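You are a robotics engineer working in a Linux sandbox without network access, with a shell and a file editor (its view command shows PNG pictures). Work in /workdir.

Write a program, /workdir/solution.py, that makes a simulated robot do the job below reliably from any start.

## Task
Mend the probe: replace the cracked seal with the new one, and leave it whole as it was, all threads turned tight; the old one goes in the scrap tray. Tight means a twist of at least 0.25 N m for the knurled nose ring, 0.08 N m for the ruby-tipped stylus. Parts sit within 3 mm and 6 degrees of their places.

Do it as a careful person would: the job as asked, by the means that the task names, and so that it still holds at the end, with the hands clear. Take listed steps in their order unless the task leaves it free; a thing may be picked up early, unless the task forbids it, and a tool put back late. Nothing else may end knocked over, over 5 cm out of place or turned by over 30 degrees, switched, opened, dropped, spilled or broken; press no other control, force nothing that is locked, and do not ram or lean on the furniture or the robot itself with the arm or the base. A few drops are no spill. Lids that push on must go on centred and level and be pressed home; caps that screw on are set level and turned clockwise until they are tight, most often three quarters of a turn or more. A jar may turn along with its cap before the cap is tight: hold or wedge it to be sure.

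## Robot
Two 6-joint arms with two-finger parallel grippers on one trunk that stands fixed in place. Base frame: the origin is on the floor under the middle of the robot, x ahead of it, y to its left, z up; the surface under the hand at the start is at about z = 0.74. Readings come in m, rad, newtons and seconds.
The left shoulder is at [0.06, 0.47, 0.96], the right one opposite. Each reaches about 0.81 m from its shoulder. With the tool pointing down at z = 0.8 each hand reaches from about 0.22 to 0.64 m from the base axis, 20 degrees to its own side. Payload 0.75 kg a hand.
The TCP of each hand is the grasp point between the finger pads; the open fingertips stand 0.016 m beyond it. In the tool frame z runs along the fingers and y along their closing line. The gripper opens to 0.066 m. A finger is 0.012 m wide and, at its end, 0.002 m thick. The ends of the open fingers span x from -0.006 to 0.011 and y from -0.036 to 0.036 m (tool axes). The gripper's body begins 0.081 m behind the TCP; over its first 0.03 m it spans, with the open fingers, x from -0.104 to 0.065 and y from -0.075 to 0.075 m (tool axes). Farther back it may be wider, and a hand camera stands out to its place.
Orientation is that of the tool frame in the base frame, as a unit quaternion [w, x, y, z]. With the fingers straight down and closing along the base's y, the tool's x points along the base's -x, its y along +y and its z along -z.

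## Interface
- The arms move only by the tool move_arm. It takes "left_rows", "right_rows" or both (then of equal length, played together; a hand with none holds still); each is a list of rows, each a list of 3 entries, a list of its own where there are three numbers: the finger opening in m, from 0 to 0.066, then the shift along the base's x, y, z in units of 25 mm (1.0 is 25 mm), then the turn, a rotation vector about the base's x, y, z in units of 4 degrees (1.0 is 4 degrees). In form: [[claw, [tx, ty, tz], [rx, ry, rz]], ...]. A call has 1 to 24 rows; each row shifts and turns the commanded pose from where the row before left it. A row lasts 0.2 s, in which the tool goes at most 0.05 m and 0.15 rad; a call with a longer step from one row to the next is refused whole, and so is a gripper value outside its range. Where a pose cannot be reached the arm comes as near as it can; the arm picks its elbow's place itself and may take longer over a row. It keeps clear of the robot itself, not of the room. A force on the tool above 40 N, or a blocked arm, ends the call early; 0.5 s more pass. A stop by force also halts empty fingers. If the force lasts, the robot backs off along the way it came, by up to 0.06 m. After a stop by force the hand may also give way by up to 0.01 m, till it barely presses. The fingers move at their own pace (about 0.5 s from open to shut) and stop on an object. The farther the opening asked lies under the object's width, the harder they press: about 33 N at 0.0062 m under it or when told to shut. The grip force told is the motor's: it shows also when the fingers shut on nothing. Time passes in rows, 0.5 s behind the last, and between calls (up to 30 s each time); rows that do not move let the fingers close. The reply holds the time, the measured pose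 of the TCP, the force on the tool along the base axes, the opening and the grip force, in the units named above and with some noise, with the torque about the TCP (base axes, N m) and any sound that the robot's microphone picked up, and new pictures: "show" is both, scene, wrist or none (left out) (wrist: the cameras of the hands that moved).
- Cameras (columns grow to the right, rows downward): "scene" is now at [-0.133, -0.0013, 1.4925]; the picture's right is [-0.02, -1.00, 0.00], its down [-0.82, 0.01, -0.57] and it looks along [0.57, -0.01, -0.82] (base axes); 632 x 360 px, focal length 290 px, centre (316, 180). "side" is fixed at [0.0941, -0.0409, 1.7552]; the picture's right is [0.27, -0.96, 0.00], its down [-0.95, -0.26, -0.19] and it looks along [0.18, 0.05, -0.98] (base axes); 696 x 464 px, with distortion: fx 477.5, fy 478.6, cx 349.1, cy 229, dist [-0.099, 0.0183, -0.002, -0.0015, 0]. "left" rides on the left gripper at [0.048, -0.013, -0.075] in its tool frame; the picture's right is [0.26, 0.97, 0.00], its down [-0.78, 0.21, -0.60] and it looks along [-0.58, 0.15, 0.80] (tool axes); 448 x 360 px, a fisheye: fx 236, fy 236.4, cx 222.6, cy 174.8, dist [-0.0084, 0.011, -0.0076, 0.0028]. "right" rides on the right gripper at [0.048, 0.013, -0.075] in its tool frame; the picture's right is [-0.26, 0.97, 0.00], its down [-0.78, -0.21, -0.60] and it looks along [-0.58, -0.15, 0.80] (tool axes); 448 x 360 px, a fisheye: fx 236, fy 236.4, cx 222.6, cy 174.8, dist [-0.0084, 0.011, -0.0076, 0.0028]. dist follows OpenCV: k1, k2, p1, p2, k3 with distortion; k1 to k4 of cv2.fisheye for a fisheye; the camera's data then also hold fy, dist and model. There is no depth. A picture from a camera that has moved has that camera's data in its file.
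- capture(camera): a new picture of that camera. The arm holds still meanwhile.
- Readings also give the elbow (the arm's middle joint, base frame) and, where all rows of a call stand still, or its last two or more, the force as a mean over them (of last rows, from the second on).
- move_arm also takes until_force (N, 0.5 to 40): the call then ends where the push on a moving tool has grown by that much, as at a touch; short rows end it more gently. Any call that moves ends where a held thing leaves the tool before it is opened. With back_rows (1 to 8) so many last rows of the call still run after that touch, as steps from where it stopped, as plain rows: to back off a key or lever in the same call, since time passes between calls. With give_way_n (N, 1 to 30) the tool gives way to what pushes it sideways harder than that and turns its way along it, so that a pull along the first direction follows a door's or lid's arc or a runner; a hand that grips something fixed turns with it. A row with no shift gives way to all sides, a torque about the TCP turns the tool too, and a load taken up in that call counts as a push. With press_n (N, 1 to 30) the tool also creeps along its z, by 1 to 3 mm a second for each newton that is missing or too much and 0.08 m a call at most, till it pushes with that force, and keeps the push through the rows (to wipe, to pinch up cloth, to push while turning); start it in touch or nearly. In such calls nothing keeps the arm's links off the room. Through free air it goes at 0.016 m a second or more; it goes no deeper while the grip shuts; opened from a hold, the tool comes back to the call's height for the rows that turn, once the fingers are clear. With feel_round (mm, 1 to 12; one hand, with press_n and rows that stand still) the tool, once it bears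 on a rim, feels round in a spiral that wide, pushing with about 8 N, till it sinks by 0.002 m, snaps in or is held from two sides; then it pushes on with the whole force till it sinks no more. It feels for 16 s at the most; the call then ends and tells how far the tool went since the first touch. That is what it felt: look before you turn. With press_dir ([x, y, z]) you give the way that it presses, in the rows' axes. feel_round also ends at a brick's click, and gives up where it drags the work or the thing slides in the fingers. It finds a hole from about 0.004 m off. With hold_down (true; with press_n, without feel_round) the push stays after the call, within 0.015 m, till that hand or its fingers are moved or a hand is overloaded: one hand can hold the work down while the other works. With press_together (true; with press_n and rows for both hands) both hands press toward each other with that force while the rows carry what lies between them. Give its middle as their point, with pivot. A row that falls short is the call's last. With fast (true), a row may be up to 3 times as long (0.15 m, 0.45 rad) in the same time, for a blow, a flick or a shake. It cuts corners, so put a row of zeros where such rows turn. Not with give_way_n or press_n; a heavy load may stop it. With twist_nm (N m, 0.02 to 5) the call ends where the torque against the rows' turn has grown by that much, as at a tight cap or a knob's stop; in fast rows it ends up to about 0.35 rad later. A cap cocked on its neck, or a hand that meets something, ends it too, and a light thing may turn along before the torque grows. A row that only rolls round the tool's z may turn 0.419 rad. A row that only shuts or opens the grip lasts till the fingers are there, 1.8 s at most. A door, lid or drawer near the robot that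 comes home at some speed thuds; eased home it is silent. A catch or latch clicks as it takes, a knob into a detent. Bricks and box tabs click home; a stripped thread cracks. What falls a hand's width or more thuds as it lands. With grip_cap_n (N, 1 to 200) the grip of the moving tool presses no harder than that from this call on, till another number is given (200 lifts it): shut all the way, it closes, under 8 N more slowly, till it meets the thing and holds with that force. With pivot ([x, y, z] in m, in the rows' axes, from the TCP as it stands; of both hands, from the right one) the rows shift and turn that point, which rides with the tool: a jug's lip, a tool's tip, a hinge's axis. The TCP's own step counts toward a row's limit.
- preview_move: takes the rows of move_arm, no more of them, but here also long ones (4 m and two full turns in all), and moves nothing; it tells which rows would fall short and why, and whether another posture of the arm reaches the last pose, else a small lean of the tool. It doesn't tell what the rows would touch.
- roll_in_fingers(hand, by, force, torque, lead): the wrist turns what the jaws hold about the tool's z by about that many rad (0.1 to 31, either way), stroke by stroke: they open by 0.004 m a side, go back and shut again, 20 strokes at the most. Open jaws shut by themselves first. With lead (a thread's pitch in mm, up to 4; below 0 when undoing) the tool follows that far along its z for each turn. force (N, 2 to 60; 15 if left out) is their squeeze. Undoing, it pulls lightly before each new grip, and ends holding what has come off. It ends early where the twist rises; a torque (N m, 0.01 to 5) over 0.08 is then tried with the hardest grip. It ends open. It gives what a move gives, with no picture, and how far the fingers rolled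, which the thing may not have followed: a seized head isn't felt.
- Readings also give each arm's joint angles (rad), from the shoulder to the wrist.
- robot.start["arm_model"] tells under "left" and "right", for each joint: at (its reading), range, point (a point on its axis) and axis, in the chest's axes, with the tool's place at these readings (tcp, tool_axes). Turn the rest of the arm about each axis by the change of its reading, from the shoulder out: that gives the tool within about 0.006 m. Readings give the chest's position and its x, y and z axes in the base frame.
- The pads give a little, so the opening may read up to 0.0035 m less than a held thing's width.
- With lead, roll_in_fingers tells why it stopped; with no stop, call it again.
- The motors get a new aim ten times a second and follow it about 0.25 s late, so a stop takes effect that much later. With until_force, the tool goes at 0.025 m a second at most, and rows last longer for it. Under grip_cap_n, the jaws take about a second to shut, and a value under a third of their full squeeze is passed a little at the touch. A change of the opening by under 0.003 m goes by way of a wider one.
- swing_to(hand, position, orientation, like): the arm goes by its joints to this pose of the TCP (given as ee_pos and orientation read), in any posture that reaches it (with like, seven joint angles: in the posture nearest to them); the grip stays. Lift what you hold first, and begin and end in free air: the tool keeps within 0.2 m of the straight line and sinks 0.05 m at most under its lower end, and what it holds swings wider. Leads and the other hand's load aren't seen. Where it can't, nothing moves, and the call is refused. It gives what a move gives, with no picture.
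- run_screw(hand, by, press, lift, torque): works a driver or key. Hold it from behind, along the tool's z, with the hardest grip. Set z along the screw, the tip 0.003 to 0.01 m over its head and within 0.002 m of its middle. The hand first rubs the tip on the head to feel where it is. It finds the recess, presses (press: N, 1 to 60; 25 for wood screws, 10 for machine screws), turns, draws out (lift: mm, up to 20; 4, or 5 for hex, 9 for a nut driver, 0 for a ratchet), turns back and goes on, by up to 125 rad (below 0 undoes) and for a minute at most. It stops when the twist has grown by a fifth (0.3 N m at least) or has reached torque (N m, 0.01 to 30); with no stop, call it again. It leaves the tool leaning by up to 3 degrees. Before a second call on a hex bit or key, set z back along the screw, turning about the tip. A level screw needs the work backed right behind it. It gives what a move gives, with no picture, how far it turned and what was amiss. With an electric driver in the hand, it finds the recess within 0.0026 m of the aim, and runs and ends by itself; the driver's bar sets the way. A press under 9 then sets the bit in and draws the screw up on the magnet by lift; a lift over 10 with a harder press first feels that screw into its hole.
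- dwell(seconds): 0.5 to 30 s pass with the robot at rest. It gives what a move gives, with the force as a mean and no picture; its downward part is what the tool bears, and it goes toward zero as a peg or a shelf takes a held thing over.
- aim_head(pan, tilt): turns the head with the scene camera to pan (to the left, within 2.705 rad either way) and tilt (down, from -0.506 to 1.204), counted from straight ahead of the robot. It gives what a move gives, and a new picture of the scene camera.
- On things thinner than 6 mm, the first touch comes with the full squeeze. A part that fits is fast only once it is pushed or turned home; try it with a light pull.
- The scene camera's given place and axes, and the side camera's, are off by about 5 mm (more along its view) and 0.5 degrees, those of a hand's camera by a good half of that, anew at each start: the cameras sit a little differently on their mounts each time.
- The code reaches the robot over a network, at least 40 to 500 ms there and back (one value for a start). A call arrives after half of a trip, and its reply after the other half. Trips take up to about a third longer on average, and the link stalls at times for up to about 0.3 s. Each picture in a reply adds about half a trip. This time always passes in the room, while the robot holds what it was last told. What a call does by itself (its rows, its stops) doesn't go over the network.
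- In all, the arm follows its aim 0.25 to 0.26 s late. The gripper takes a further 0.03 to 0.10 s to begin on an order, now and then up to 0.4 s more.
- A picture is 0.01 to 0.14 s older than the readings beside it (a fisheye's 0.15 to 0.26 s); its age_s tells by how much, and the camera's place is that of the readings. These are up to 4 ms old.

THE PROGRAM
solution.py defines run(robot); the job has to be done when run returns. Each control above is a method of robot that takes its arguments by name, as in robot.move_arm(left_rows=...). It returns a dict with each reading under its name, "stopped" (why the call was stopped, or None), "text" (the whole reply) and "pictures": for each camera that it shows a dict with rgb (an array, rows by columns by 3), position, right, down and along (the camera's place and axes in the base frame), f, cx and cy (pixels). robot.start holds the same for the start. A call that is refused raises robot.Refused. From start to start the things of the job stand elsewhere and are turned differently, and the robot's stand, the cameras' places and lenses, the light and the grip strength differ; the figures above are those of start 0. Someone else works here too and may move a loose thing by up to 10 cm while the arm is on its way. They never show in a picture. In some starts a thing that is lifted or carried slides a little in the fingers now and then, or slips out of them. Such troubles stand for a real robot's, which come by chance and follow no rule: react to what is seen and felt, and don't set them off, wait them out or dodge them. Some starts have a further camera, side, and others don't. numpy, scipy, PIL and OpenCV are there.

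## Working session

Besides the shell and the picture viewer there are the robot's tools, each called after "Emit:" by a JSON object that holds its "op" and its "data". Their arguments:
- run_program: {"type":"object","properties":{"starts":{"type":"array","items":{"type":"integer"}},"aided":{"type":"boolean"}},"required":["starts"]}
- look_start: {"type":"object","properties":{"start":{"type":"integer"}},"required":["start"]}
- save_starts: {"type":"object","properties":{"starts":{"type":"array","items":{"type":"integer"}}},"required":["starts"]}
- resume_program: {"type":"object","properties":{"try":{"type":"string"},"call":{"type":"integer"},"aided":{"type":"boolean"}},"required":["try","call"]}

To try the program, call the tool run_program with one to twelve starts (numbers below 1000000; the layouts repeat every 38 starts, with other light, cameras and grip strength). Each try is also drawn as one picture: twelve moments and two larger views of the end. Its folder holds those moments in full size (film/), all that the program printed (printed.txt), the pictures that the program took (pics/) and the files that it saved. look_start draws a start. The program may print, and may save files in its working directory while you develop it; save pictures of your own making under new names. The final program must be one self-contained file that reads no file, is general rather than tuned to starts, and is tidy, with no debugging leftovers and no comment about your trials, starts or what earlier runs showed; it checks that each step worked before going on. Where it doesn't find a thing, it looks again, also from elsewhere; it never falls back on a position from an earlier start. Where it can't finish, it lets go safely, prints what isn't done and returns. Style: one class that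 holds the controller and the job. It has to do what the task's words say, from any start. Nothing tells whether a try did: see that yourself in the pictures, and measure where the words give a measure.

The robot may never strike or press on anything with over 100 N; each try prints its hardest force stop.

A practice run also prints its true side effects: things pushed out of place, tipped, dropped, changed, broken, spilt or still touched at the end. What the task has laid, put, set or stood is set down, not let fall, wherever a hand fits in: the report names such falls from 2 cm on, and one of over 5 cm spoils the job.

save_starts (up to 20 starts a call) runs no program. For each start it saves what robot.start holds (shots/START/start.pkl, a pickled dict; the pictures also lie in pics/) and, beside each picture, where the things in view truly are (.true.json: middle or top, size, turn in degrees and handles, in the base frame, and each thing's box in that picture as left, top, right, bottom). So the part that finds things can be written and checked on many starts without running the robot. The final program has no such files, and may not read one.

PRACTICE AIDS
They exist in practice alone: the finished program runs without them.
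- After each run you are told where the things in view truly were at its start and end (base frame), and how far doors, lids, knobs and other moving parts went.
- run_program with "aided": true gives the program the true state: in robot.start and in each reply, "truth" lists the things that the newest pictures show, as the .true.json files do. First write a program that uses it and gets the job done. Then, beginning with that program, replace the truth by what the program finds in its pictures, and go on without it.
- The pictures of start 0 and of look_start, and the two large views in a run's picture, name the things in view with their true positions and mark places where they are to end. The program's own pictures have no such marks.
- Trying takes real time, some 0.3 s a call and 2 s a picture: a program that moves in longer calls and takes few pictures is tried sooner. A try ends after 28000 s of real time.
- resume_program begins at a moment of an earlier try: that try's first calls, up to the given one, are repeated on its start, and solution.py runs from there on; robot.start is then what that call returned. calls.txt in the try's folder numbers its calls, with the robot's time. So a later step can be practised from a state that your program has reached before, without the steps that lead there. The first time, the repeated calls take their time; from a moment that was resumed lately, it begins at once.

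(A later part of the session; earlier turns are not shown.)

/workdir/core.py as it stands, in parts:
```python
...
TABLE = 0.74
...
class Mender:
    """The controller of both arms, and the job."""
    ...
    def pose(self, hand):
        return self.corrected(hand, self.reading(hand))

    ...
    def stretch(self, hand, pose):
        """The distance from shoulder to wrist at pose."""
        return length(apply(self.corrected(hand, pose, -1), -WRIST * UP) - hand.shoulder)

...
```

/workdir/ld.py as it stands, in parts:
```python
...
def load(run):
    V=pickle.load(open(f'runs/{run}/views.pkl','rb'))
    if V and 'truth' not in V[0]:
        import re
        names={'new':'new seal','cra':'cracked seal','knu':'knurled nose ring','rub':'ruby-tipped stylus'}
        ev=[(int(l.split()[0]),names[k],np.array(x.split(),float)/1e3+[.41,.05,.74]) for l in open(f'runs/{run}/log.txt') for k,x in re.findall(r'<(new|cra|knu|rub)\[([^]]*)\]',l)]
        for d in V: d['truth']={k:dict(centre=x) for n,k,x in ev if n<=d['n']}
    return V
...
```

```bash
cd /workdir; cat src/d_job.py; echo -------; cat src/dev.py; echo ------; cat job.py
```

```text
    # ------------------------------------------------------------ on the table

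    def best_hand(self, part, foot, preferred):
        """The hand that handles a part at foot best, and its pose there."""
        choices = [(hand, *self.stance(hand, part, foot, LEANS)) for hand in self.hands.values()]
        hand, pose, _ = max(choices, key=lambda choice: choice[2] + 0.35 * (choice[0] is preferred))
        if pose is None:
            raise Mishap(f'the place of the {part.name} is out of reach')
        return hand, pose

    def hover(self, hand, pose):
        """Travel to where the tool's axis, as it lies at pose, is at travelling height."""
        self.travel(hand, shifted(pose, pose[:3, 2] / pose[2, 2] * (TABLE + self.headroom() - pose[2, 3])))

    def guesses(self, part):
        """Places to look for a part: where it was, where the head sees its like, then all over the table."""
        last = self.probe[:3, 3] if part.place is None else part.place
        if part.place is not None:
            yield last
        colour, mark = ('steel', (18 * MM, 10 * MM)) if part is self.stylus else (part.colour, part.mark)
        yield from sorted(spots(*self.overview(), colour, *mark), key=lambda place: length(place - last))[:3]
        sweep = GRID[30:100:22, ::25][self.bare[30:100:22, ::25] > 0]
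        yield from sweep[np.argsort(length(sweep - last))[:14]]

    def find(self, part):
        """Look for a loose part with the nearer hand, from place to place; gives the hand that sees it."""
        for place in self.guesses(part):
            hand = min(self.hands.values(), key=lambda hand: length(place - hand.shoulder) + 0.1 * hand.parked)
            pose = self.lookout(hand, place, self.headroom())
            if clearance(pose, OPEN, self.obstacles(part)) > 10 * MM:
                self.travel(hand, pose)
                self.grip(hand, OPEN)
                if self.sight_part(hand, part):
                    return hand
        raise Mishap(f'the {part.name} was not found')

    def close_on(self, hand, part, foot):
        """Shut the fingers on a part standing on foot."""
        pose = self.pose(hand)
        self.grip(hand, 0.0)
        if not self.holds(hand, part):
            self.grip(hand, 0.0)
        if not self.holds(hand, part):
            self.grip(hand, part.opening)
            raise Mishap(f'the fingers missed the {part.name}')
        lean = np.arctan2(pose[2, 0], -pose[2, 2])
        part.in_hand = frame(turn([0, -lean, 0]) @ DOWN, apply(inverse(pose), foot) * [1, 0, 1])
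        hand.load = part

    def pick_up(self, part, preferred):
        """Take a part from the table, looking again on the way in case it has been moved."""
        self.find(part)
        hand, pose = self.best_hand(part, level(part.place), preferred)
        offset = shifted(pose, -level(part.place))
        hand.opening = part.opening
        self.hover(hand, pose)
        for back, within in ((45 * MM, 4 * MM), (18 * MM, 2 * MM), (0, 1.5 * MM), (0, 2 * MM)):
            before = part.place
            if not self.sight_part(hand, part) or length((part.place - before)[:2]) > 6 * MM + back / 2:
                raise Mishap(f'the {part.name} is not where it was')
            self.go(hand, shifted(offset, part.place - back * pose[:3, 2]), within)
        self.close_on(hand, part, part.place)
        self.rise(hand, self.headroom())
        return hand

    def carry(self, hand, foot):
        """Bring the held part above foot; gives the tool's pose that stands it there, level."""
        part = hand.load
        self.sight_load(hand, self.look(hand))
        lean = np.arctan2(-part.in_hand[0, 2], -part.in_hand[2, 2])
        pose, _ = self.stance(hand, part, foot, LEANS if part is self.old_seal else [lean])
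        if pose is None:
            pose = self.in_reach(hand, self.grasp(hand, part, foot, 0, lean))
        self.hover(hand, pose)
        return pose

    def release(self, hand, pose, foot):
        """Lower the held part on to foot, let go once it bears, and see whether it stands there."""
        part = hand.load
        self.go(hand, shifted(pose, foot + 25 * MM * UP - (pose @ part.in_hand)[:3, 3]), 5 * MM)
        self.sight_load(hand, self.look(hand))
        self.sink(hand, shifted(pose, foot - 1 * MM * UP - (pose @ part.in_hand)[:3, 3]), 6 * MM)
        part.place = np.r_[(self.pose(hand) @ part.in_hand)[:2, 3], foot[2]]
        self.unhand(hand, min(part.opening, part.width + 16 * MM))
        self.rise(hand, 70 * MM)
        return self.sight_part(hand, part)

    def put_down(self, hand, takers):
        """Stand the held part on a free spot of the table at which the takers can get it again."""
        foot = self.free_spot(hand.load, takers)
        pose = self.carry(hand, foot)
        for other in self.loose(but=hand.load):
            if self.sight_part(hand, other) and length(other.place - foot) < 45 * MM:
                raise Mishap(f'the {other.name} is in the way')
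        return self.release(hand, pose, foot)

    def fetch(self, part, taker):
        """Get a part into a hand that points straight down, by way of the table where need be."""
        for _ in range(3):
            hand = self.holder(part) or self.pick_up(part, taker)
            if hand is taker and (self.sits_well(part) or part is self.old_seal):
                return
            self.put_down(hand, [taker] if hand is taker else [taker, hand])
        raise Mishap(f'the {part.name} did not get into the {taker.name} hand')

    def scrap(self, part):
        """Lay a part in the scrap tray."""
        if not self.holder(part) and self.lies_in_tray(self.find(part), part):
            return
        hand, _ = self.best_hand(part, apply(self.tray, FLOOR), self.worker)
        self.fetch(part, hand)
        pose = shifted(self.carry(hand, apply(self.tray, FLOOR)), -self.tray[:3, 3])
        self.sight_tray(hand)
        self.go(hand, shifted(pose, self.tray[:3, 3] + 50 * MM * UP), 6 * MM)
        self.sight_tray(hand)
        if not (self.release(hand, pose, apply(self.tray, FLOOR)) and self.lies_in_tray(hand, part)):
            raise Mishap(f'the {part.name} is not in the tray')

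    # ------------------------------------------------------------ at the probe

    def under(self, part):
        """The parts that show on the probe below a part."""
        return [self.ring] if part is self.stylus else []

    def inspect(self, part, roll):
        """Look at the probe from above; gives how far a part is above its seat, or None."""
        hand = self.worker
        hand.opening = part.opening
        height = CLEAR if part is self.stylus else CARRY
        self.rise(hand, height)
        for aside in (0, 0.6, 1.2):
            self.travel(hand, self.upright(hand, apply(self.probe, height * UP), roll - aside * np.copysign(1, roll)), 5 * MM)
            view = self.look(hand)
            if self.sight_probe(hand, view, self.under(part)):
                return self.sight_fitted(view, part)
        raise Mishap('the camera does not find the probe')

    def take_hold(self, part, roll, look=True):
        """Grip a part on the probe, in line with its axis."""
        hand, foot = self.worker, apply(self.probe, part.seat * UP)
        pose = self.grasp(hand, part, foot, roll)
        for above in (45 * MM, 15 * MM) if look else ():
            self.go(hand, shifted(pose, above * UP))
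            self.sight_probe(hand, self.look(hand), self.under(part) + [part] * bool(part.thread))
        if look:
            self.sink(hand, pose)
        self.go(hand, pose, 2 * MM)
        self.close_on(hand, part, foot)

    def wind_back(self, part, roll):
        """Let go of a part on the probe, roll the wrist back and take hold again."""
        hand = self.worker
        self.unhand(hand, part.opening)
        self.roll(hand, roll - self.rolled(hand, self.pose(hand)))
        self.take_hold(part, roll, look=False)

    def comes_off(self):
        """Pull lightly at the held part; tells whether it follows."""
        hand = self.worker
        before = self.pose(hand)[2, 3]
        self.nudge(hand, np.r_[8 * MM * UP, 0, 0, 0], rest=1)
        for _ in range(3):
            if self.pose(hand)[2, 3] - before < 6 * MM and self.read(hand, 'wrist_force')[2] > -14:
                self.step(hand, np.r_[5 * MM * UP, 0, 0, 0], rest=1)
        return self.pose(hand)[2, 3] - before >= 6 * MM

    def remove(self, part):
        """Take a part off the probe; the stylus and the ring are stood aside."""
        hand, roll = self.worker, -STROKE if part.thread else 0.0
        if hand.load is not part:
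            if self.inspect(part, roll) is None:
                if part.place is None:
                    raise Mishap(f'the {part.name} does not show on the probe')
                return self.find(part)
            self.take_hold(part, roll)
            if part.thread:
                self.unscrew(part)
            part.place = self.probe[:3, 3]
            self.nudge(hand, np.r_[25 * MM * UP, 0, 0, 0], pace=5 * MM)
            self.rise(hand, CARRY)
        if part.thread and not self.put_down(hand, [hand]):
            self.find(part)

    def unscrew(self, part):
        """Turn the held part anticlockwise, stroke by stroke, till it follows a pull."""
        for stroke in range(int(part.thread / STROKE)):
            if part.engaged <= 0 and self.comes_off():
                part.engaged = 0.0
                return
            if stroke or part.engaged <= 0:
                self.wind_back(part, -STROKE)
            self.roll(self.worker, 0.4, swing=0.14)
            if self.read(self.worker, 'ft_torque')[2] < -0.7:
                raise Mishap(f'the {part.name} does not turn')
            self.roll(self.worker, 2 * STROKE - 0.4)
            part.engaged -= 2 * STROKE
        raise Mishap(f'the {part.name} does not come off')

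    def set_on(self, part, roll):
        """Bring the held part on to the probe's axis and lower it to its seat, or to the start of its thread."""
        hand, home = self.worker, part.seat + (RISE if part.thread else 0)

        def at(height):
            return self.upright(hand, apply(self.probe, height * UP), roll) @ frame(position=-part.in_hand[:3, 3])

        self.travel(hand, self.upright(hand, apply(self.probe, CARRY * UP), roll))
        for height, stride in ((135 * MM, 7 * MM), (home - 2 * MM, 4 * MM)):
            view = self.look(hand)
            self.sight_load(hand, view)
            if not self.sits_well(part):
                raise Mishap(f'the {part.name} sits askew in the fingers')
            if not self.sight_probe(hand, view, self.under(part)):
                raise Mishap('the camera does not find the probe')
            self.sink(hand, at(height), stride)
        for short in (0 if part is self.stylus else 3 * MM, 3 * MM, 4 * MM):
            if self.pose(hand)[2, 3] > at(home)[2, 3] + short:
                self.step(hand, rest=8, press_n=5, feel_round=4)
                self.ease(hand)
        if self.pose(hand)[2, 3] > at(home)[2, 3] + 4 * MM:
            raise Mishap(f'the {part.name} does not go on')

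    def start_thread(self, part):
        """Turn the held part into its thread under a light push, and try it with a pull."""
        self.roll(self.worker, -STROKE, swing=0.3, press_n=3)
        self.ease(self.worker)
        if self.comes_off():
            part.place = self.probe[:3, 3]
            raise Mishap(f'the thread of the {part.name} did not take')
        part.engaged = STROKE

    def twist(self, part, angle):
        """Turn the held part clockwise; gives the twist that the wrist feels, its own friction included."""
        self.roll(self.worker, -angle)
        part.engaged += angle
        return self.read(self.worker, 'ft_torque')[2]

    def tighten(self, part):
        """Run a part down its thread, then turn it in small steps till it resists well beyond the twist asked."""
        hand, free = self.worker, []
        while part.engaged < part.thread - 1.3:
            self.wind_back(part, STROKE)
            free.append(self.twist(part, min(2 * STROKE, part.thread - 1.2 - part.engaged)))
        for _ in range(4):
            self.wind_back(part, STROKE)
            felt = []
            while self.rolled(hand, self.pose(hand)) > -STROKE:
                felt.append(self.twist(part, 0.1))
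                friction = np.clip(np.median(free + felt[:6]), 0.1, 0.2)
                firm = felt[-1] - friction > 1.5 * part.tight + 0.14
                slipping = len(felt) > 8 and np.median(felt[-8:]) - friction > 1.2 * part.tight
                if firm or (slipping and part.engaged > part.thread + 0.6):
                    return
        raise Mishap(f'the {part.name} does not get tight')

    def refit(self, part):
        """Put a part on the probe, turn it tight if it has a thread, and see that it is seated."""
        hand, roll = self.worker, STROKE if part.thread else 0.0
        if not self.holder(part) and (part.place is None or length(part.place - self.probe[:3, 3]) < 40 * MM):
            part.place = self.probe[:3, 3] if self.inspect(part, roll) is None else None
        if part.place is not None:
            part.engaged = 0.0
            self.fetch(part, hand)
            self.set_on(part, roll)
            part.place = None
        elif part.thread:
            self.take_hold(part, roll)
        if part.thread:
            if not part.engaged:
                self.start_thread(part)
            self.tighten(part)
        self.unhand(hand, part.opening)
        above = self.inspect(part, np.clip(self.rolled(hand, self.pose(hand)), -STROKE, STROKE))
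        if above is None or above > 3 * MM:
            raise Mishap(f'the {part.name} is not seated')

    # ------------------------------------------------------------ the job

    def recover(self):
        """After a mishap: let go of what is on the probe, note what has left the fingers, get the hands up."""
        for hand in self.hands.values():
            part = hand.load
            if part and part.place is None:
                self.unhand(hand, part.opening)
            elif part and not self.holds(hand, part):
                part.place = level(self.pose(hand)[:3, 3])
                self.unhand(hand, part.opening)
            if not hand.parked:
                self.rise(hand, self.headroom())

    def persist(self, action, *arguments, tries=5):
        for attempt in range(tries):
            try:
                if attempt:
                    self.recover()
                return action(*arguments)
            except (Mishap, self.robot.Refused) as mishap:
                self.note(mishap)
                if attempt == tries - 1:
                    raise

    def note(self, mishap):
        print(f'{mishap}')

    def prepare(self):
        self.survey()
        helper, self.worker = sorted(self.hands.values(), key=lambda hand: -length(self.probe[:3, 3] - hand.shoulder))
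        self.calibrate(helper)
        self.calibrate(self.worker)
        self.go(self.worker, self.upright(self.worker, apply(self.probe, 0.195 * UP)), 5 * MM)
        self.sight_probe(self.worker, self.look(self.worker), [self.ring, self.stylus], shift=0.01, tilt=0.03)

    def let_go(self):
        """Leave things safe: nothing in the fingers, both arms aside."""
        self.recover()
        for hand in self.hands.values():
            if hand.load:
                self.put_down(hand, [hand])
        for hand in self.hands.values():
            self.park(hand)

    def steps(self):
        return [('find the probe', self.prepare),
                ('take the stylus off', self.remove, self.stylus),
                ('take the nose ring off', self.remove, self.ring),
                ('take the cracked seal off', self.remove, self.old_seal),
                ('put the cracked seal in the scrap tray', self.scrap, self.old_seal),
                ('fit the new seal', self.refit, self.new_seal),
                ('screw the nose ring tight', self.refit, self.ring),
                ('screw the stylus tight', self.refit, self.stylus)]

    def mend(self, done=0):
        steps = self.steps()
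        try:
            for self.done in range(done, len(steps)):
                self.persist(*steps[self.done][1:])
            print('The probe is mended.')
        except (Mishap, self.robot.Refused) as mishap:
            print(f'Stopped: {mishap}. Not done: ' + '; '.join(step[0] for step in steps[self.done:]))
        try:
            self.persist(self.let_go, tries=3)
        except (Mishap, self.robot.Refused) as mishap:
            print(f'The hands could not be cleared: {mishap}.')


def run(robot):
    Mender(robot).mend()
-------
import zlib, pickle, time, traceback
np.set_printoptions(precision=2, suppress=True, linewidth=200)
class Dev(Mender):
    def __init__(s, robot):
        s.f = open('log.txt', 'w'); s.n = 0; s.views = []; s.snaps = {}; s.rec = []
        outer = s
        class R:
            Refused = robot.Refused; start = robot.start
            def __getattr__(_, name):
                def f(**k):
                    outer.snap(); outer.n += 1
                    r = getattr(robot, name)(**k)
                    if r.get('pictures'):
                        outer.pic = list(r['pictures'].values())[0]
                    if name == 'aim_head': pickle.dump((outer.pic, getattr(outer, 'known', {})), open('scene%d.pkl' % outer.n, 'wb'))
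                    if name == 'capture':
                        b = outer.brief(r)
                        if b: outer.log('   truth', b)
                    return r
                return f
        if STATE:
            s.__dict__.update(pickle.loads(zlib.decompress(STATE))); s.robot = R()
        else:
            super().__init__(R()); s.log(s.brief(robot.start))
    def log(s, *a): print(s.n, *a, file=s.f, flush=True)
    def where(s, hand):
        p = s.pose(hand); o = s.probe[:3, 3] if s.probe is not None else 0
        return 'p%s tilt%s q6 %.2f gap %.1f/%.0fN F%s T%s' % (np.round((p[:3, 3] - o) * 1e3, 1), np.round(np.degrees(p[:2, 2]), 1), s.read(hand, 'joint angles')[6], s.read(hand, 'finger_gap') * 1e3, s.read(hand, 'finger_force'), s.read(hand, 'wrist_force').round(0).astype(int), s.read(hand, 'ft_torque'))
    def call(s, control, **k):
        r = super().call(control, **k)
        h = k.get('hand') or ('left' if 'left_rows' in k else 'right')
        s.rec.append((s.n, control, k, {a: b for a, b in r.items() if a.startswith(h) or a in ('t', 'stopped', 'truth')}))
        extra = [l for l in r['text'].split('\n') if not l.startswith(('left_', 'right_', 'chest', 'head', 't:')) and 'joints allow' not in l and 'mean' not in l and 'stops so far' not in l]
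        if k.get('show'): b = s.brief(r); b and s.log('   truth', b); return r
        s.log(' ', control[:4], h[0], {a: (round(b, 3) if isinstance(b, float) else b) for a, b in k.items() if not a.endswith('rows') and a not in ('hand', 'position', 'orientation', 'like')} or '', 't%.0f' % r['t'], s.where(s.hands[h]), ' | '.join(extra).replace('the commanded pose is now the measured one', 'RESET').replace('hand out of reach, approached as far as the arm can', 'OOR')[:260], s.brief(r))
        return r
    def look(s, hand, *a, **k):
        v = super().look(hand, *a, **k)
        s.views.append(dict(n=s.n, hand=hand.name, rgb=np.array(s.pic['rgb']), load=hand.load and (hand.load.name, hand.load.in_hand), table=hand.table, pose=v.pose, focal=v.focal, centre=v.centre, lens=v.lens, hidden=np.packbits(v.hidden), mount=hand.mount, tool=s.pose(hand), probe=s.probe, gap=float(s.read(hand, 'finger_gap')), truth=dict(getattr(s, 'known', {})), reading=s.reading(hand), bias=hand.bias.copy()))
        return v
    def snap(s):
        d = {k: v for k, v in s.__dict__.items() if k not in ('f', 'views', 'robot', 'snaps', 'rec', 'pic')}
        d['state'] = {k: v for k, v in s.state.items() if k != 'pictures'}
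        s.snaps[s.n] = zlib.compress(pickle.dumps(d), 1)
    def checkpoint(s, name): s.log('CHECKPOINT', name)
    def truth(s, cam):
        r = s.robot.capture(camera=cam)
        s.log('TRUTH', s.brief(r))
    def brief(s, r):
        out = ''
        if not hasattr(s, 'last'): s.last = {}
        if not hasattr(s, 'known'): s.known = {}
        for t in r.get('truth') or []:
            s.known[t['name']] = t
            if any(w in t['name'] for w in ('seal', 'nose ring', 'stylus', 'scrap tray', 'leaflet')) and 'centre' in t:
                if not hasattr(s, 'origin'): s.origin = np.array([q for q in r['truth'] if 'nose ring' in q['name']][0]['centre'][:2] + [TABLE])
                o = s.origin
                x = '%s%s y%d t%d' % (t['name'][:3], np.rint((np.array(t['centre']) - o) * 1e3).astype(int), t['yaw'], t['tilt'])
                if s.last.get(t['name']) != x: out += ' <' + x + '>'
                s.last[t['name']] = x
        return out
    def finish(s):
        pickle.dump(s.rec, open('rec.pkl', 'wb')); s.snap(); pickle.dump(s.snaps, open('snaps.pkl', 'wb')); pickle.dump(s.views, open('views.pkl', 'wb')); s.f.close()
    def note(s, mishap): s.log('MISHAP', mishap); print(s.n, mishap)
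_fits = []
_fit_shape = fit_shape
def fit_shape(*a, **k):
    r = _fit_shape(*a, **k); _fits.append('%.2f/%d' % r[1:]); return r
def _wrap(name):
    def f(s, *a, **k):
        del _fits[:]
        r = getattr(Mender, name)(s, *a, **k)
        o = s.probe[:3, 3]
        x = ('bias %s %s' % (np.round(a[0].bias[:3] * 1e3, 1), np.round(np.degrees(a[0].bias[3:]), 1)) if name == 'sight_probe' else
             '%s %s' % (a[1].name, a[1].place is not None and np.round((a[1].place - o) * 1e3, 1)) if name == 'sight_part' else
             '%s %s' % (np.round(a[0].load.in_hand[:3, 3] * 1e3, 1), np.round(np.degrees(a[0].load.in_hand[:2, 2]), 1)) if name == 'sight_load' else '')
        s.log(name.upper(), np.round((r - o) * 1e3) if name == 'free_spot' else round(r * 1e3, 1) if isinstance(r, float) else r, x, *_fits[:3], '..', max(_fits, default=''))
        return r
    setattr(Dev, name, f)
for _n in ('sight_probe', 'sight_part', 'sight_load', 'sight_fitted', 'comes_off', 'free_spot', 'lies_in_tray'): _wrap(_n)
def _tray(s, hand):
    try: Mender.sight_tray(s, hand)
    finally: s.log('TRAY', np.round((s.tray[:3, 3] - s.probe[:3, 3]) * 1e3, 1), _fits[8:9])
Dev.sight_tray = _tray
def _enter(name):
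    def f(s, *a, **k):
        s.log('>>', name, *[x.name for x in a if hasattr(x, 'name')])
        return getattr(Mender, name)(s, *a, **k)
    setattr(Dev, name, f)
for _n in ('calibrate', 'find', 'pick_up', 'release', 'scrap', 'remove', 'set_on', 'tighten', 'refit', 'recover', 'let_go'): _enter(_n)
def run(robot):
    m = Dev(robot)
    try: experiment(m)
    except Exception: m.log(traceback.format_exc()); print(traceback.format_exc()[-600:])
    finally: m.finish()
------
def experiment(m):
    m.mend(getattr(m,'done',0))
```

```bash
cd /workdir; grep -n "stopped" runs/033_start140/log.txt | cut -c1-330; echo; grep -n "stopped" runs/033_start150/log.txt | cut -c1-330; echo; ./l 033_start150 40 60 190
```

```text
177:153   move l  t208 p[ -64.  -121.5   52.8] tilt[ 0.8 -2. ] q6 0.02 gap 46.4/0N F[-5  9  1] T[-0.09  0.01  0.02] stopped in row 1 (left hand): the force on the tool passed its limit at 40 N (the readings are from after the stop); RESET  <cra[ -67 -115    5] y-101 t0>

57:54   move l  t93 p[-30.  -19.  134.2] tilt[-2.4  0.5] q6 -2.69 gap 40.0/1N F[0 0 3] T[-0.11 -0.29  0.08] stopped in row 1 (left hand): the force on the tool passed its limit at 40 N (the readings are from after the stop); RESET 
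58:54 MISHAP the left arm was stopped

40 l p[0.7 -1.3 133.5] [0.7 -0.3] q2.69 16.7 F[11 -9 0] T-0.07 <rub[0 0 137] y164 t0>
41 l p[0.4 -1.2 134.8] [0.7 -0.3] q2.69 39.6 F[-2 3 -3] T-0.13 
42 l p[1.7 -3.8 138.5] [1.1 -0.9] q-2.69 39.6 F[6 -7 -1] T0.1 
43 l p[-2. -0.4 133.7] [-0.2 0.1] q-2.72 39.6 F[-2 1 2] T0.08 
44 l p[-0.8 -0.4 130.6] [0.1 0.1] q-2.71 39.6 F[1 -2 3] T-0.09 
45 l p[-0.5 0.3 129.4] [0. 0.2] q-2.71 16.7 F[2 -2 4] T-0.08 <rub[0 0 137] y163 t0>
46 l p[-0.5 -0.1 129.4] [-0.1 0.1] q-2.31 16.7 F[-1 1 5] T-0.15 <rub[0 0 137] y-174 t0>
47 l p[0.1 1.3 130.] [0.2 -0.1] q2.68 16.7 F[-7 6 3] T-0.1 <rub[0 0 138] y112 t0>
48 l p[-0. 1.4 128.2] [-0.1 -0.] q2.69 39.8 F[-1 2 3] T-0.1 <rub[0 0 138] y113 t0>
49 l p[27. 18. 127.3] [2.4 -0.4] q-2.66 40.9/4N F[12 -3 -6] T1.3 <knu[0 0 97] y-91 t0> <rub[0 0 138] y97 t0>
50 l p[21.1 14.6 127.2] [1.6 -0.3] q-2.73 40.0/1N F[22 -2 -6] T0.88 <rub[0 0 138] y88 t0>
51 l p[-28.9 -11.2 126.3] [-3.7 2.1] q-2.73 40.7/3N F[14 -4 13] T-0.01 <knu[0 0 97] y-96 t0> <rub[0 0 138] y46 t0>
52 l p[-30.3 -17.5 132.8] [-2.7 0.3] q-2.70 39.8 F[2 -1 -4] T-0.05 
53 l p[-29.5 -19.1 134.2] [-2.1 0.1] q-2.70 39.6 F[-22 12 1] T0.35 
54 l p[-30. -19. 134.2] [-2.4 0.5] q-2.69 40.0/1N F[0 0 3] T0.08 the force on the tool passed its limit at 40 N ; RESET 
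54 MISHAP the left arm was stopped
54 >> recover
55 l p[-25.6 -25.7 213.7] [-1.7 -0.6] q-2.70 39.8 F[-1 1 -4] T0.08 
55 >> remove stylus
56 l p[0.7 0.5 213.2] [0.4 -0.4] q-2.73 39.8 F[13 -14 3] T0.1 
57 PROBE bias [-1.8 -5. 4.6] [-4.4 0. 1.7] 0.94/195 0.94/195 .. 0.94/195
57 FITTED 3.2 0.90/31 .. 0.90/31
58 l p[0.6 2.5 175.9] [-0. 0.3] q-2.70 39.8 F[4 -2 4] T-0.13 
59 PROBE bias [-1.1 -5.6 4.1] [-4.5 0. 2.] 0.90/262 0.91/262 .. 0.91/262
60 l p[-1.4 -1.1 147.8] [-0.1 -0.] q-2.70 39.8 F[1 -2 4] T-0.09 
```

```bash
cd /workdir; ./l 033_start150 12 41 190; ./l 033_start150 60 80 190; ls runs/033_start150; ls runs/033_start150/film
```

```text
12 l p[-19.6 23.7 210.5] [-0.8 0.5] q0.01 66.0 F[-11 11 -2] T0.1 
13 l p[-18.3 18.6 220.] [-0.4 0.3] q-0.02 66.0 F[-12 11 -4] T0.1 
15 PROBE bias [-1.9 -6. 5.4] [-4.3 0.4 1.7] 0.78/196 0.79/196 0.79/196 .. 0.79/196
16 l p[-0.3 -1.7 195.2] [0.1 -0.4] q-0.01 66.0 F[-11 12 -2] T-0.12 
17 PROBE bias [-1.7 -5.1 4.1] [-4.1 0.4 1.8] 0.93/234 0.93/234 .. 0.93/234
17 >> remove stylus
18 l p[1.3 -0.6 208.5] [0.4 -0.1] q-0.02 40.0 F[-2 3 -5] T0.09 
19 l p[2. -1.3 213.4] [0.8 -0.1] q-2.71 40.0 F[-2 3 -3] T0.12 
20 PROBE bias [-1.7 -5.4 4.8] [-4.3 0.2 1.7] 0.94/194 0.94/194 .. 0.94/194
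20 FITTED 1.3 0.97/31 .. 0.97/31
21 l p[-0.8 -1.4 181.6] [0.3 -0.5] q-2.71 40.0 F[12 -12 2] T-0.04 
22 l p[-0.7 -0.1 177.8] [0.3 -0.2] q-2.71 40.0 F[2 -2 4] T-0.09 
23 PROBE bias [-1.5 -5.5 3.8] [-4.4 0.1 2.2] 0.95/258 0.95/258 .. 0.95/258
24 l p[0. 0.1 147.7] [0.1 -0.3] q-2.70 40.0 F[1 -2 3] T-0.1 
25 PROBE bias [-1.1 -5.5 3.5] [-4.4 0.1 2.5] 0.93/285 0.93/285 .. 0.93/285
26 l p[-0.3 0.7 141.7] [0.2 -0.2] q-2.70 40.0 F[-2 2 3] T0.13 
27 l p[-0.3 0.9 139.8] [-0. -0.] q-2.71 40.0 F[0 0 2] T0.1 
28 l p[-0. 0.5 135.4] [0.1 -0.1] q-2.71 40.0 F[3 -1 4] T0.1 
29 l p[-0. 0.5 132.6] [0. 0.1] q-2.71 40.0 F[-1 1 3] T0.09 
30 l p[-0.1 0.5 130.4] [-0.1 0.1] q-2.71 40.0 F[0 0 4] T-0.07 
31 l p[-0. 0.4 129.9] [-0.1 -0.] q-2.71 16.5 F[2 -1 5] T-0.02 
32 l p[-0. 0.2 129.9] [-0.1 0.1] q-2.31 16.5 F[0 0 4] T-0.17 <rub[0 0 136] y-70 t0>
33 l p[0.3 0.6 130.4] [0.1 -0.] q2.68 16.5 F[3 -2 6] T-0.08 <rub[0 0 137] y-144 t0>
34 l p[-0. 0.4 129.5] [0.1 0.] q2.69 39.6 F[-1 2 3] T-0.1 
35 l p[-0.2 0.9 127.3] [-0.2 0.1] q-2.69 39.6 F[-2 2 1] T0.12 
36 l p[-1.7 2.4 127.2] [-0.7 0.5] q-2.72 39.6 F[2 -3 -3] T0.11 
37 l p[0.8 -0.2 131.9] [0.2 -0.3] q-2.71 39.6 F[0 1 -5] T-0.11 
38 l p[1.4 -0.5 132.8] [0.4 -0.2] q-2.71 16.7 F[0 1 -1] T-0.09 <rub[0 0 137] y-145 t0>
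39 l p[1.5 -0.1 132.9] [0.5 -0.1] q-2.31 16.7 F[7 -4 1] T-0.1 <rub[0 0 137] y-122 t0>
40 l p[0.7 -1.3 133.5] [0.7 -0.3] q2.69 16.7 F[11 -9 0] T-0.07 <rub[0 0 137] y164 t0>
41 l p[0.4 -1.2 134.8] [0.7 -0.3] q2.69 39.6 F[-2 3 -3] T-0.13 
60 l p[-1.4 -1.1 147.8] [-0.1 -0.] q-2.70 39.8 F[1 -2 4] T-0.09 
61 PROBE bias [-0.9 -5.4 3.7] [-4.5 0.2 2.5] 0.89/287 0.89/287 .. 0.89/287
62 l p[-1.5 -1.2 141.8] [-0.2 0.] q-2.70 39.8 F[1 -2 3] T0.14 
63 l p[-1.4 -0.7 139.1] [-0.1 -0.1] q-2.71 39.8 F[2 -2 4] T0.08 
64 l p[-0.5 -0.7 135.9] [0.2 -0.] q-2.71 39.8 F[3 -4 3] T0.13 
65 l p[0.4 -1.3 132.8] [0.3 -0.2] q-2.71 39.8 F[2 -1 4] T0.08 
66 l p[-0.1 -0.7 131.7] [0.2 -0.] q-2.71 39.8 F[3 -4 3] T0.03 
67 l p[0.4 0.4 131.2] [0.1 -0.1] q-2.71 16.7 F[7 -7 6] T0.1 <rub[0 0 138] y45 t0>
68 l p[0.3 0.4 131.3] [0.1 -0.2] q-2.31 16.7 F[0 0 2] T-0.12 <rub[0 0 138] y68 t0>
69 l p[0.6 0.7 131.6] [-0.3 -0.5] q2.68 16.7 F[9 -10 5] T-0.1 <rub[0 0 138] y-6 t0>
70 l p[-0.3 1.4 131.6] [-0.5 -0.2] q2.68 39.8 F[-6 5 1] T-0.1 <rub[0 0 138] y-5 t0>
71 l p[5.6 6. 127.2] [0.4 -0.1] q-2.69 39.8 F[5 -5 0] T0.07 
72 l p[-9.5 -5.3 130.2] [-0.8 0.4] q-2.72 39.8 F[-4 5 -4] T0.08 
73 l p[1.3 -0. 134.9] [0.1 -0.] q-2.71 39.8 F[-2 1 -1] T-0.09 
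74 l p[2.6 -1.1 133.4] [0.5 -0.5] q-2.71 39.8 F[10 -11 0] T-0.08 
75 l p[1.5 -0. 131.3] [0.3 -0.3] q-2.71 39.8 F[10 -10 -1] T0.05 
76 l p[0.7 -0. 130.7] [0.3 -0.3] q-2.71 16.5 F[12 -13 -1] T0.03 <rub[0 0 138] y-6 t0>
77 l p[0.7 0.1 130.8] [0.3 -0.2] q-2.31 16.5 F[9 -9 1] T-0.08 <rub[0 0 138] y17 t0>
78 l p[0.6 0.2 131.2] [-0.1 -0.3] q2.68 16.5 F[10 -10 -1] T-0.08 <rub[0 0 139] y-56 t0>
79 l p[1. -0.3 139.5] [-0. -0.4] q2.69 16.5 F[9 -8 -2] T-0.03 <rub[0 0 147] y-56 t0>
79 COMES_OFF .. 
80 l p[1. -0.6 164.4] [-0.1 -0.2] q2.68 16.5 F[-2 1 -5] T0.12 <rub[0 0 172] y-56 t0>
80 FREE_SPOT [31. 119. -0.] .. 
calls.txt
film
film.png
log.txt
pics
printed.txt
rec.pkl
scene5.pkl
snaps.pkl
solution.py
views.pkl
00_0s.png
01_23s.png
02_60s.png
03_87s.png
04_110s.png
05_158s.png
06_201s.png
07_280s.png
08_345s.png
09_425s.png
10_588s.png
11_632s.png
```

```bash
cd /workdir; ./l 033_start140 135 190 190
```

```text
135 l p[2.1 -1. 115.7] [0.1 0.] q0.01 52.4 F[1 -1 3] T-0.11 
136 l p[2.2 -2. 112.] [-0.2 0.] q0.01 52.4 F[-2 3 1] T0.02 
137 l p[1.5 -1.5 112.4] [-0.4 0.1] q0.01 52.4 F[2 -1 -5] T0.08 
138 l p[3.1 -3.3 115.1] [0.2 -0.2] q0.01 52.4 F[7 -7 -4] T0.05 
139 l p[3. -3. 116.9] [0.3 -0.1] q0.01 30.4 F[-2 1 0] T0.07 <cra[0 0 101] y-90 t0>
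140 l p[5.6 -6.6 150.1] [0.8 -0.8] q0.02 30.4 F[4 -4 -3] T-0.12 <cra[3 -4 134] y-90 t1>
141 l p[6.5 -7.5 169.9] [0.6 -0.9] q0.02 30.4 F[1 -2 -4] T-0.07 <cra[3 -5 153] y-89 t1>
141 >> scrap cracked seal
141 FREE_SPOT [-69. -110. 0.] .. 
142 truth <cra[3 -5 155] y-89 t1>
142 LOAD None [4.7 -0. 20.6] [-0.3 -0.] 0.98/60 0.98/60 0.98/59 .. 0.98/60
143 l p[-67. -116.6 173.3] [2.3 -4.5] q0.04 30.4 F[-7 13 -2] T-0.11 <cra[-73 -106 140] y-100 t2>
144 truth <cra[-70 -111 153] y-100 t4>
144 PART False stylus [-111.7 -42. -0.5] 0.00/0 0.00/0 .. 0.00/0
145 PART False nose ring [3. 129.8 -0.7] 0.08/12 0.06/51 0.00/0 .. 0.56/9
146 PART False new seal [-95.5 44.5 -6.8] 0.00/0 0.00/0 .. 0.00/0
146 >> release left
147 l p[-68.1 -114.3 64.8] [1.1 -1.8] q0.03 30.4 F[0 0 2] T0.13 <cra[-70 -110 48] y-101 t2>
148 l p[-68. -112.7 43.5] [0.1 0.6] q0.03 30.4 F[-11 19 2] T-0.12 <cra[-71 -106 26] y-101 t1>
149 truth <cra[-68 -109 32] y-101 t0>
149 LOAD None [4.9 -0.1 20.3] [-0.4 -0.] 0.93/60 0.95/60 0.93/60 .. 0.95/60
150 l p[-65. -116.4 46.3] [0.5 -0.5] q0.03 30.4 F[-1 1 3] T0.06 <cra[-68 -111 30] y-101 t0>
151 l p[-67.1 -113.6 34.8] [0.2 0.2] q0.03 30.4 F[-5 7 2] T0.06 <cra[-69 -108 19] y-101 t0>
152 l p[-66. -118.9 42.1] [0.4 -1.3] q0.02 30.4 F[-15 27 7] T0.08 <cra[-68 -114 25] y-101 t1>
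153 l p[-64. -121.5 52.8] [0.8 -2.] q0.02 46.4 F[-5 9 1] T0.02 the force on the tool passed its limit at 40 N ; RESET <cra[-67 -115 5] y-101 t0>
154 l p[-63.1 -123.4 76.8] [1. -2.7] q0.03 46.4 F[7 -13 -3] T-0.04 
155 PART cracked seal [-66.2 -118.2 -5.9] 0.57/54 0.02/54 0.59/54 .. 0.59/54
155 >> pick_up cracked seal right
155 >> find cracked seal
156 l p[-61.3 -126.7 177.] [3.3 -7.5] q0.03 46.4 F[-5 9 -2] T-0.08 
157 l p[-60.7 -128.4 174.6] [3.2 -7.8] q0.05 46.4 F[5 -10 -1] T-0.11 
158 l p[-188.1 445.3 324.2] [0.8 0.3] q0.02 46.4 F[1 -2 -3] T0.12 
159 r p[-86.1 -144. 163.8] [-0.4 -0.7] q-0.05 66.0 F[-6 -8 -1] T-0.15 
160 r p[-85.5 -143.2 163.7] [-0.4 -0.8] q-0.05 66.0 F[-7 -8 0] T-0.1 
161 PART cracked seal [-68.2 -114.7 0.8] 1.00/33 0.41/22 0.47/19 .. 1.00/33
162 r p[-63.4 -114.1 169.7] [-0.2 0.2] q0.62 52.0 F[-8 -10 0] T0.1 
163 PART cracked seal [-70.1 -114.3 4.5] 0.97/34 0.27/11 1.00/34 .. 1.00/34
164 r p[-66.2 -112.5 71.9] [0.3 0.7] q0.61 52.0 F[1 0 4] T-0.04 <cra[-68 -115 5] y-101 t0>
165 truth <cra[-125 -87 5] y-103 t0>
165 PART cracked seal [-124.8 -82.5 -6.4] 0.69/36 0.13/55 0.14/22 .. 0.69/36
165 MISHAP the cracked seal is not where it was
165 >> recover
166 r p[-64.6 -109.6 164.7] [0. 0.] q0.64 52.0 F[0 0 -5] T0.1 
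166 >> scrap cracked seal
166 >> find cracked seal
167 r p[-135.9 -105.2 174.] [0.4 0.1] q-0.06 52.0 F[7 11 -1] T-0.14 
168 r p[-136.1 -105.7 173.5] [0.4 0.3] q-0.07 66.0 F[7 11 -1] T-0.05 
169 PART cracked seal [-126.2 -86.2 -0.6] 0.94/32 0.52/21 0.90/31 .. 0.94/32
170 LIES_IN_TRAY False .. 
170 >> pick_up cracked seal right
170 >> find cracked seal
171 r p[-136.4 -105.9 173.7] [0.4 0.3] q-0.07 66.0 F[5 10 -1] T-0.06 
172 PART cracked seal [-126.1 -86.3 0.7] 0.88/32 0.62/21 0.47/19 .. 0.88/32
173 r p[-125.8 -84.3 169.5] [-0.3 -0.2] q-0.06 52.0 F[-5 -11 -1] T0.09 
174 PART cracked seal [-127.1 -86.3 0.1] 1.00/33 0.30/20 1.00/33 .. 1.00/33
175 r p[-125.2 -82.7 67.8] [-0.1 0.1] q-0.08 52.0 F[0 1 3] T-0.07 
176 PART cracked seal [-124.9 -86.6 2.7] 0.64/53 0.37/19 0.50/20 .. 0.81/57
177 r p[-122.3 -84.7 40.6] [0. 0.2] q-0.10 52.0 F[1 2 2] T-0.1 
178 PART cracked seal [-124.2 -86.9 2.5] 0.75/69 0.40/15 0.44/16 .. 0.78/23
179 r p[-122. -85.2 22.7] [0.3 0.2] q-0.10 52.0 F[2 2 2] T0.06 
180 PART cracked seal [6.5 114.1 4.9] 0.69/26 0.27/11 0.74/23 .. 0.75/8
180 MISHAP the cracked seal is not where it was
180 >> recover
181 r p[-120.7 -81.1 165.2] [-0.3 -1.] q-0.05 52.0 F[1 0 -4] T0.08 
181 >> scrap cracked seal
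181 >> find cracked seal
182 r p[-120.6 -80.9 166.1] [-0.4 -0.9] q-0.05 52.0 F[0 1 -3] T0.05 
183 r p[-188.9 -542.7 324.2] [1.4 -0.5] q-0.08 52.0 F[0 0 -5] T-0.12 
184 l p[-13.8 134.7 162.1] [-0.4 0.5] q-0.00 46.4 F[-6 5 0] T0.04 
185 l p[-12.6 133.5 162.2] [-0.8 0.6] q-0.01 66.0 F[-3 2 0] T0.06 
186 PART cracked seal [-118. -91.6 -1.4] 0.96/23 0.24/34 0.96/23 .. 0.96/23
187 LIES_IN_TRAY False .. 
187 >> pick_up cracked seal right
187 >> find cracked seal
188 l p[-125.6 -68.8 170.2] [0. -0.] q0.03 66.0 F[-6 11 -1] T0. 
189 l p[-125.3 -69.5 170.7] [-0. -0.1] q0.03 66.0 F[-6 12 -2] T0.02 
190 PART cracked seal [-128.4 -87.8 -2.3] 0.94/33 0.39/33 0.94/33 .. 1.00/33
```

```bash
cd /workdir; cat > st4.py <<'E'
import sys,glob,pickle,zlib,numpy as np
from core import *
np.set_printoptions(precision=1,suppress=True,linewidth=200)
rows=[];wb=[]
for pre in sys.argv[1:]:
  for d in sorted(glob.glob('runs/%s_*'%pre)):
    rec=pickle.load(open(d+'/rec.pkl','rb')); sn=pickle.load(open(d+'/snaps.pkl','rb'))
    prev=None
    def S(n):
        m=Mender.__new__(Mender); m.__dict__.update(pickle.loads(zlib.decompress(sn[n]))); return m
    for i,(n,c,k,r) in enumerate(rec):
        if c!='move_arm' or i<2: continue
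        h='left' if 'left_rows' in k else 'right'
        pr=rec[i-1][3]
        if h+'_finger_force' not in pr: continue
        R=k[h+'_rows']
        if pr[h+'_finger_force']>20 and R[0][0]>0.01:
            m=S(n-1); hand=m.hands[h]; p=m.pose(hand)
            if p[2,3]<TABLE+0.08:
                m0=S(n-2); part=m0.hands[h].load
                if part is None: continue
                foot=(p@part.in_hand)[2,3]-TABLE
                key={'stylus':'stylus','nose ring':'nose ring','cracked seal':'cracked','new seal':'new'}[part.name]
                t=[v for kk,v in m.known.items() if key in kk] if hasattr(m,'known') else []
                tz=(t[0]['centre'][2]-TABLE-{'stylus':.025,'nose ring':.011,'cracked':.005,'new':.005}[key])*1e3 if t else np.nan
                rows.append((round(m.stretch(hand,p),3),d[5:],n,part.name,round(foot*1e3,1),round(tz,1),np.array(pr[h+'_wrist_force'])))
        rot=sum(np.linalg.norm(x[2]) for x in R)*4
        if rot>250 and R[0][0]>0.01 and pr[h+'_ee_pos'][2]<TABLE+0.15:
            dd=(np.array(r[h+'_ee_pos'])-pr[h+'_ee_pos'])*1e3
            wb.append((R[0][0],np.hypot(*dd[:2]),dd[2],pr[h+'_ee_pos'][2]))
rows.sort(key=lambda r:r[0])
print(len(rows))
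for r in rows[-16:]: print(*r)
a=np.array([[r[4],r[5]] for r in rows]); print('est foot',np.percentile(a[:,0],[0,5,50,95,100]),'true',np.nanpercentile(a[:,1],[0,5,50,95,99,100]))
for r in sorted(rows,key=lambda r:-r[5])[:8]: print(*r)
wb=np.array(wb)
for o in set(wb[:,0]):
    w=wb[wb[:,0]==o]; print(o,len(w),'xy',np.percentile(w[:,1],[50,90,99,100]),'z',np.percentile(w[:,2],[0,5,50,95,100]))
E
python3 st4.py 031 032 033
```

```text
130
0.573 032_start142 78 stylus 1.3 0.0 [  5.9 -10.7   6.1]
0.577 032_start115 127 nose ring 1.8 1.0 [ 1.  -4.6  6.1]
0.583 032_start118 124 nose ring 1.3 1.0 [-5.5  4.4  6.1]
0.583 032_start120 177 cracked seal 7.8 5.0 [-4.6 -5.7  7.6]
0.585 032_start121 153 cracked seal 1.8 3.0 [ 5.2 -8.9  6.2]
0.588 031_start15 153 cracked seal 5.1 4.0 [  6.1 -11.6   5.9]
0.589 032_start125 157 cracked seal 1.0 1.0 [ 3.1 -9.   5.9]
0.589 033_start147 155 cracked seal 0.4 2.0 [-5.7 17.5  5.7]
0.592 032_start115 158 cracked seal 0.8 2.0 [  4.6 -12.9   5.9]
0.592 032_start119 163 cracked seal -0.2 0.0 [  8.1 -15.9   1.6]
0.594 032_start128 170 cracked seal 0.3 0.0 [  7.4 -16.8   2.1]
0.594 033_start149 196 new seal 2.6 0.0 [  5.4 -12.1   6.7]
0.594 033_start151 170 cracked seal 1.7 0.0 [ 4.  -8.1  7.7]
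0.595 032_start132 183 new seal 1.9 0.0 [ 1.8 -2.5  7.6]
0.596 033_start134 153 cracked seal -0.1 0.0 [-9.3 14.7  7.4]
0.598 033_start140 153 cracked seal 21.7 20.0 [-15.2  27.3   6.8]
est foot [-1.6 -0.2  1.4  7.7 21.7] true [ 0.   0.   1.   6.   8.4 20. ]
0.598 033_start140 153 cracked seal 21.7 20.0 [-15.2  27.3   6.8]
0.309 033_start151 231 cracked seal 14.5 9.0 [-0.5 -1.8 10.5]
0.379 032_start142 198 cracked seal 8.8 7.0 [-4.2 -2.4  8. ]
0.472 032_start133 177 cracked seal 13.1 7.0 [-7.2 -7.5  8.4]
0.572 031_start17 156 cracked seal 2.5 7.0 [ 1.4 -0.5  1.6]
0.398 031_start22 192 cracked seal 7.5 6.0 [-3.4 -5.2  6.6]
0.437 032_start125 190 cracked seal 3.8 6.0 [-5.4 -4.2  2.8]
0.539 033_start148 198 cracked seal 8.5 6.0 [2.  4.3 7. ]
0.04 256 xy [ 1.1  2.2  3.9 31.7] z [-4.9 -3.3  0.   3.5  5.7]
0.066 160 xy [1.2 2.6 3.8 4. ] z [-5.7 -4.  -0.2  2.1  4.4]
```

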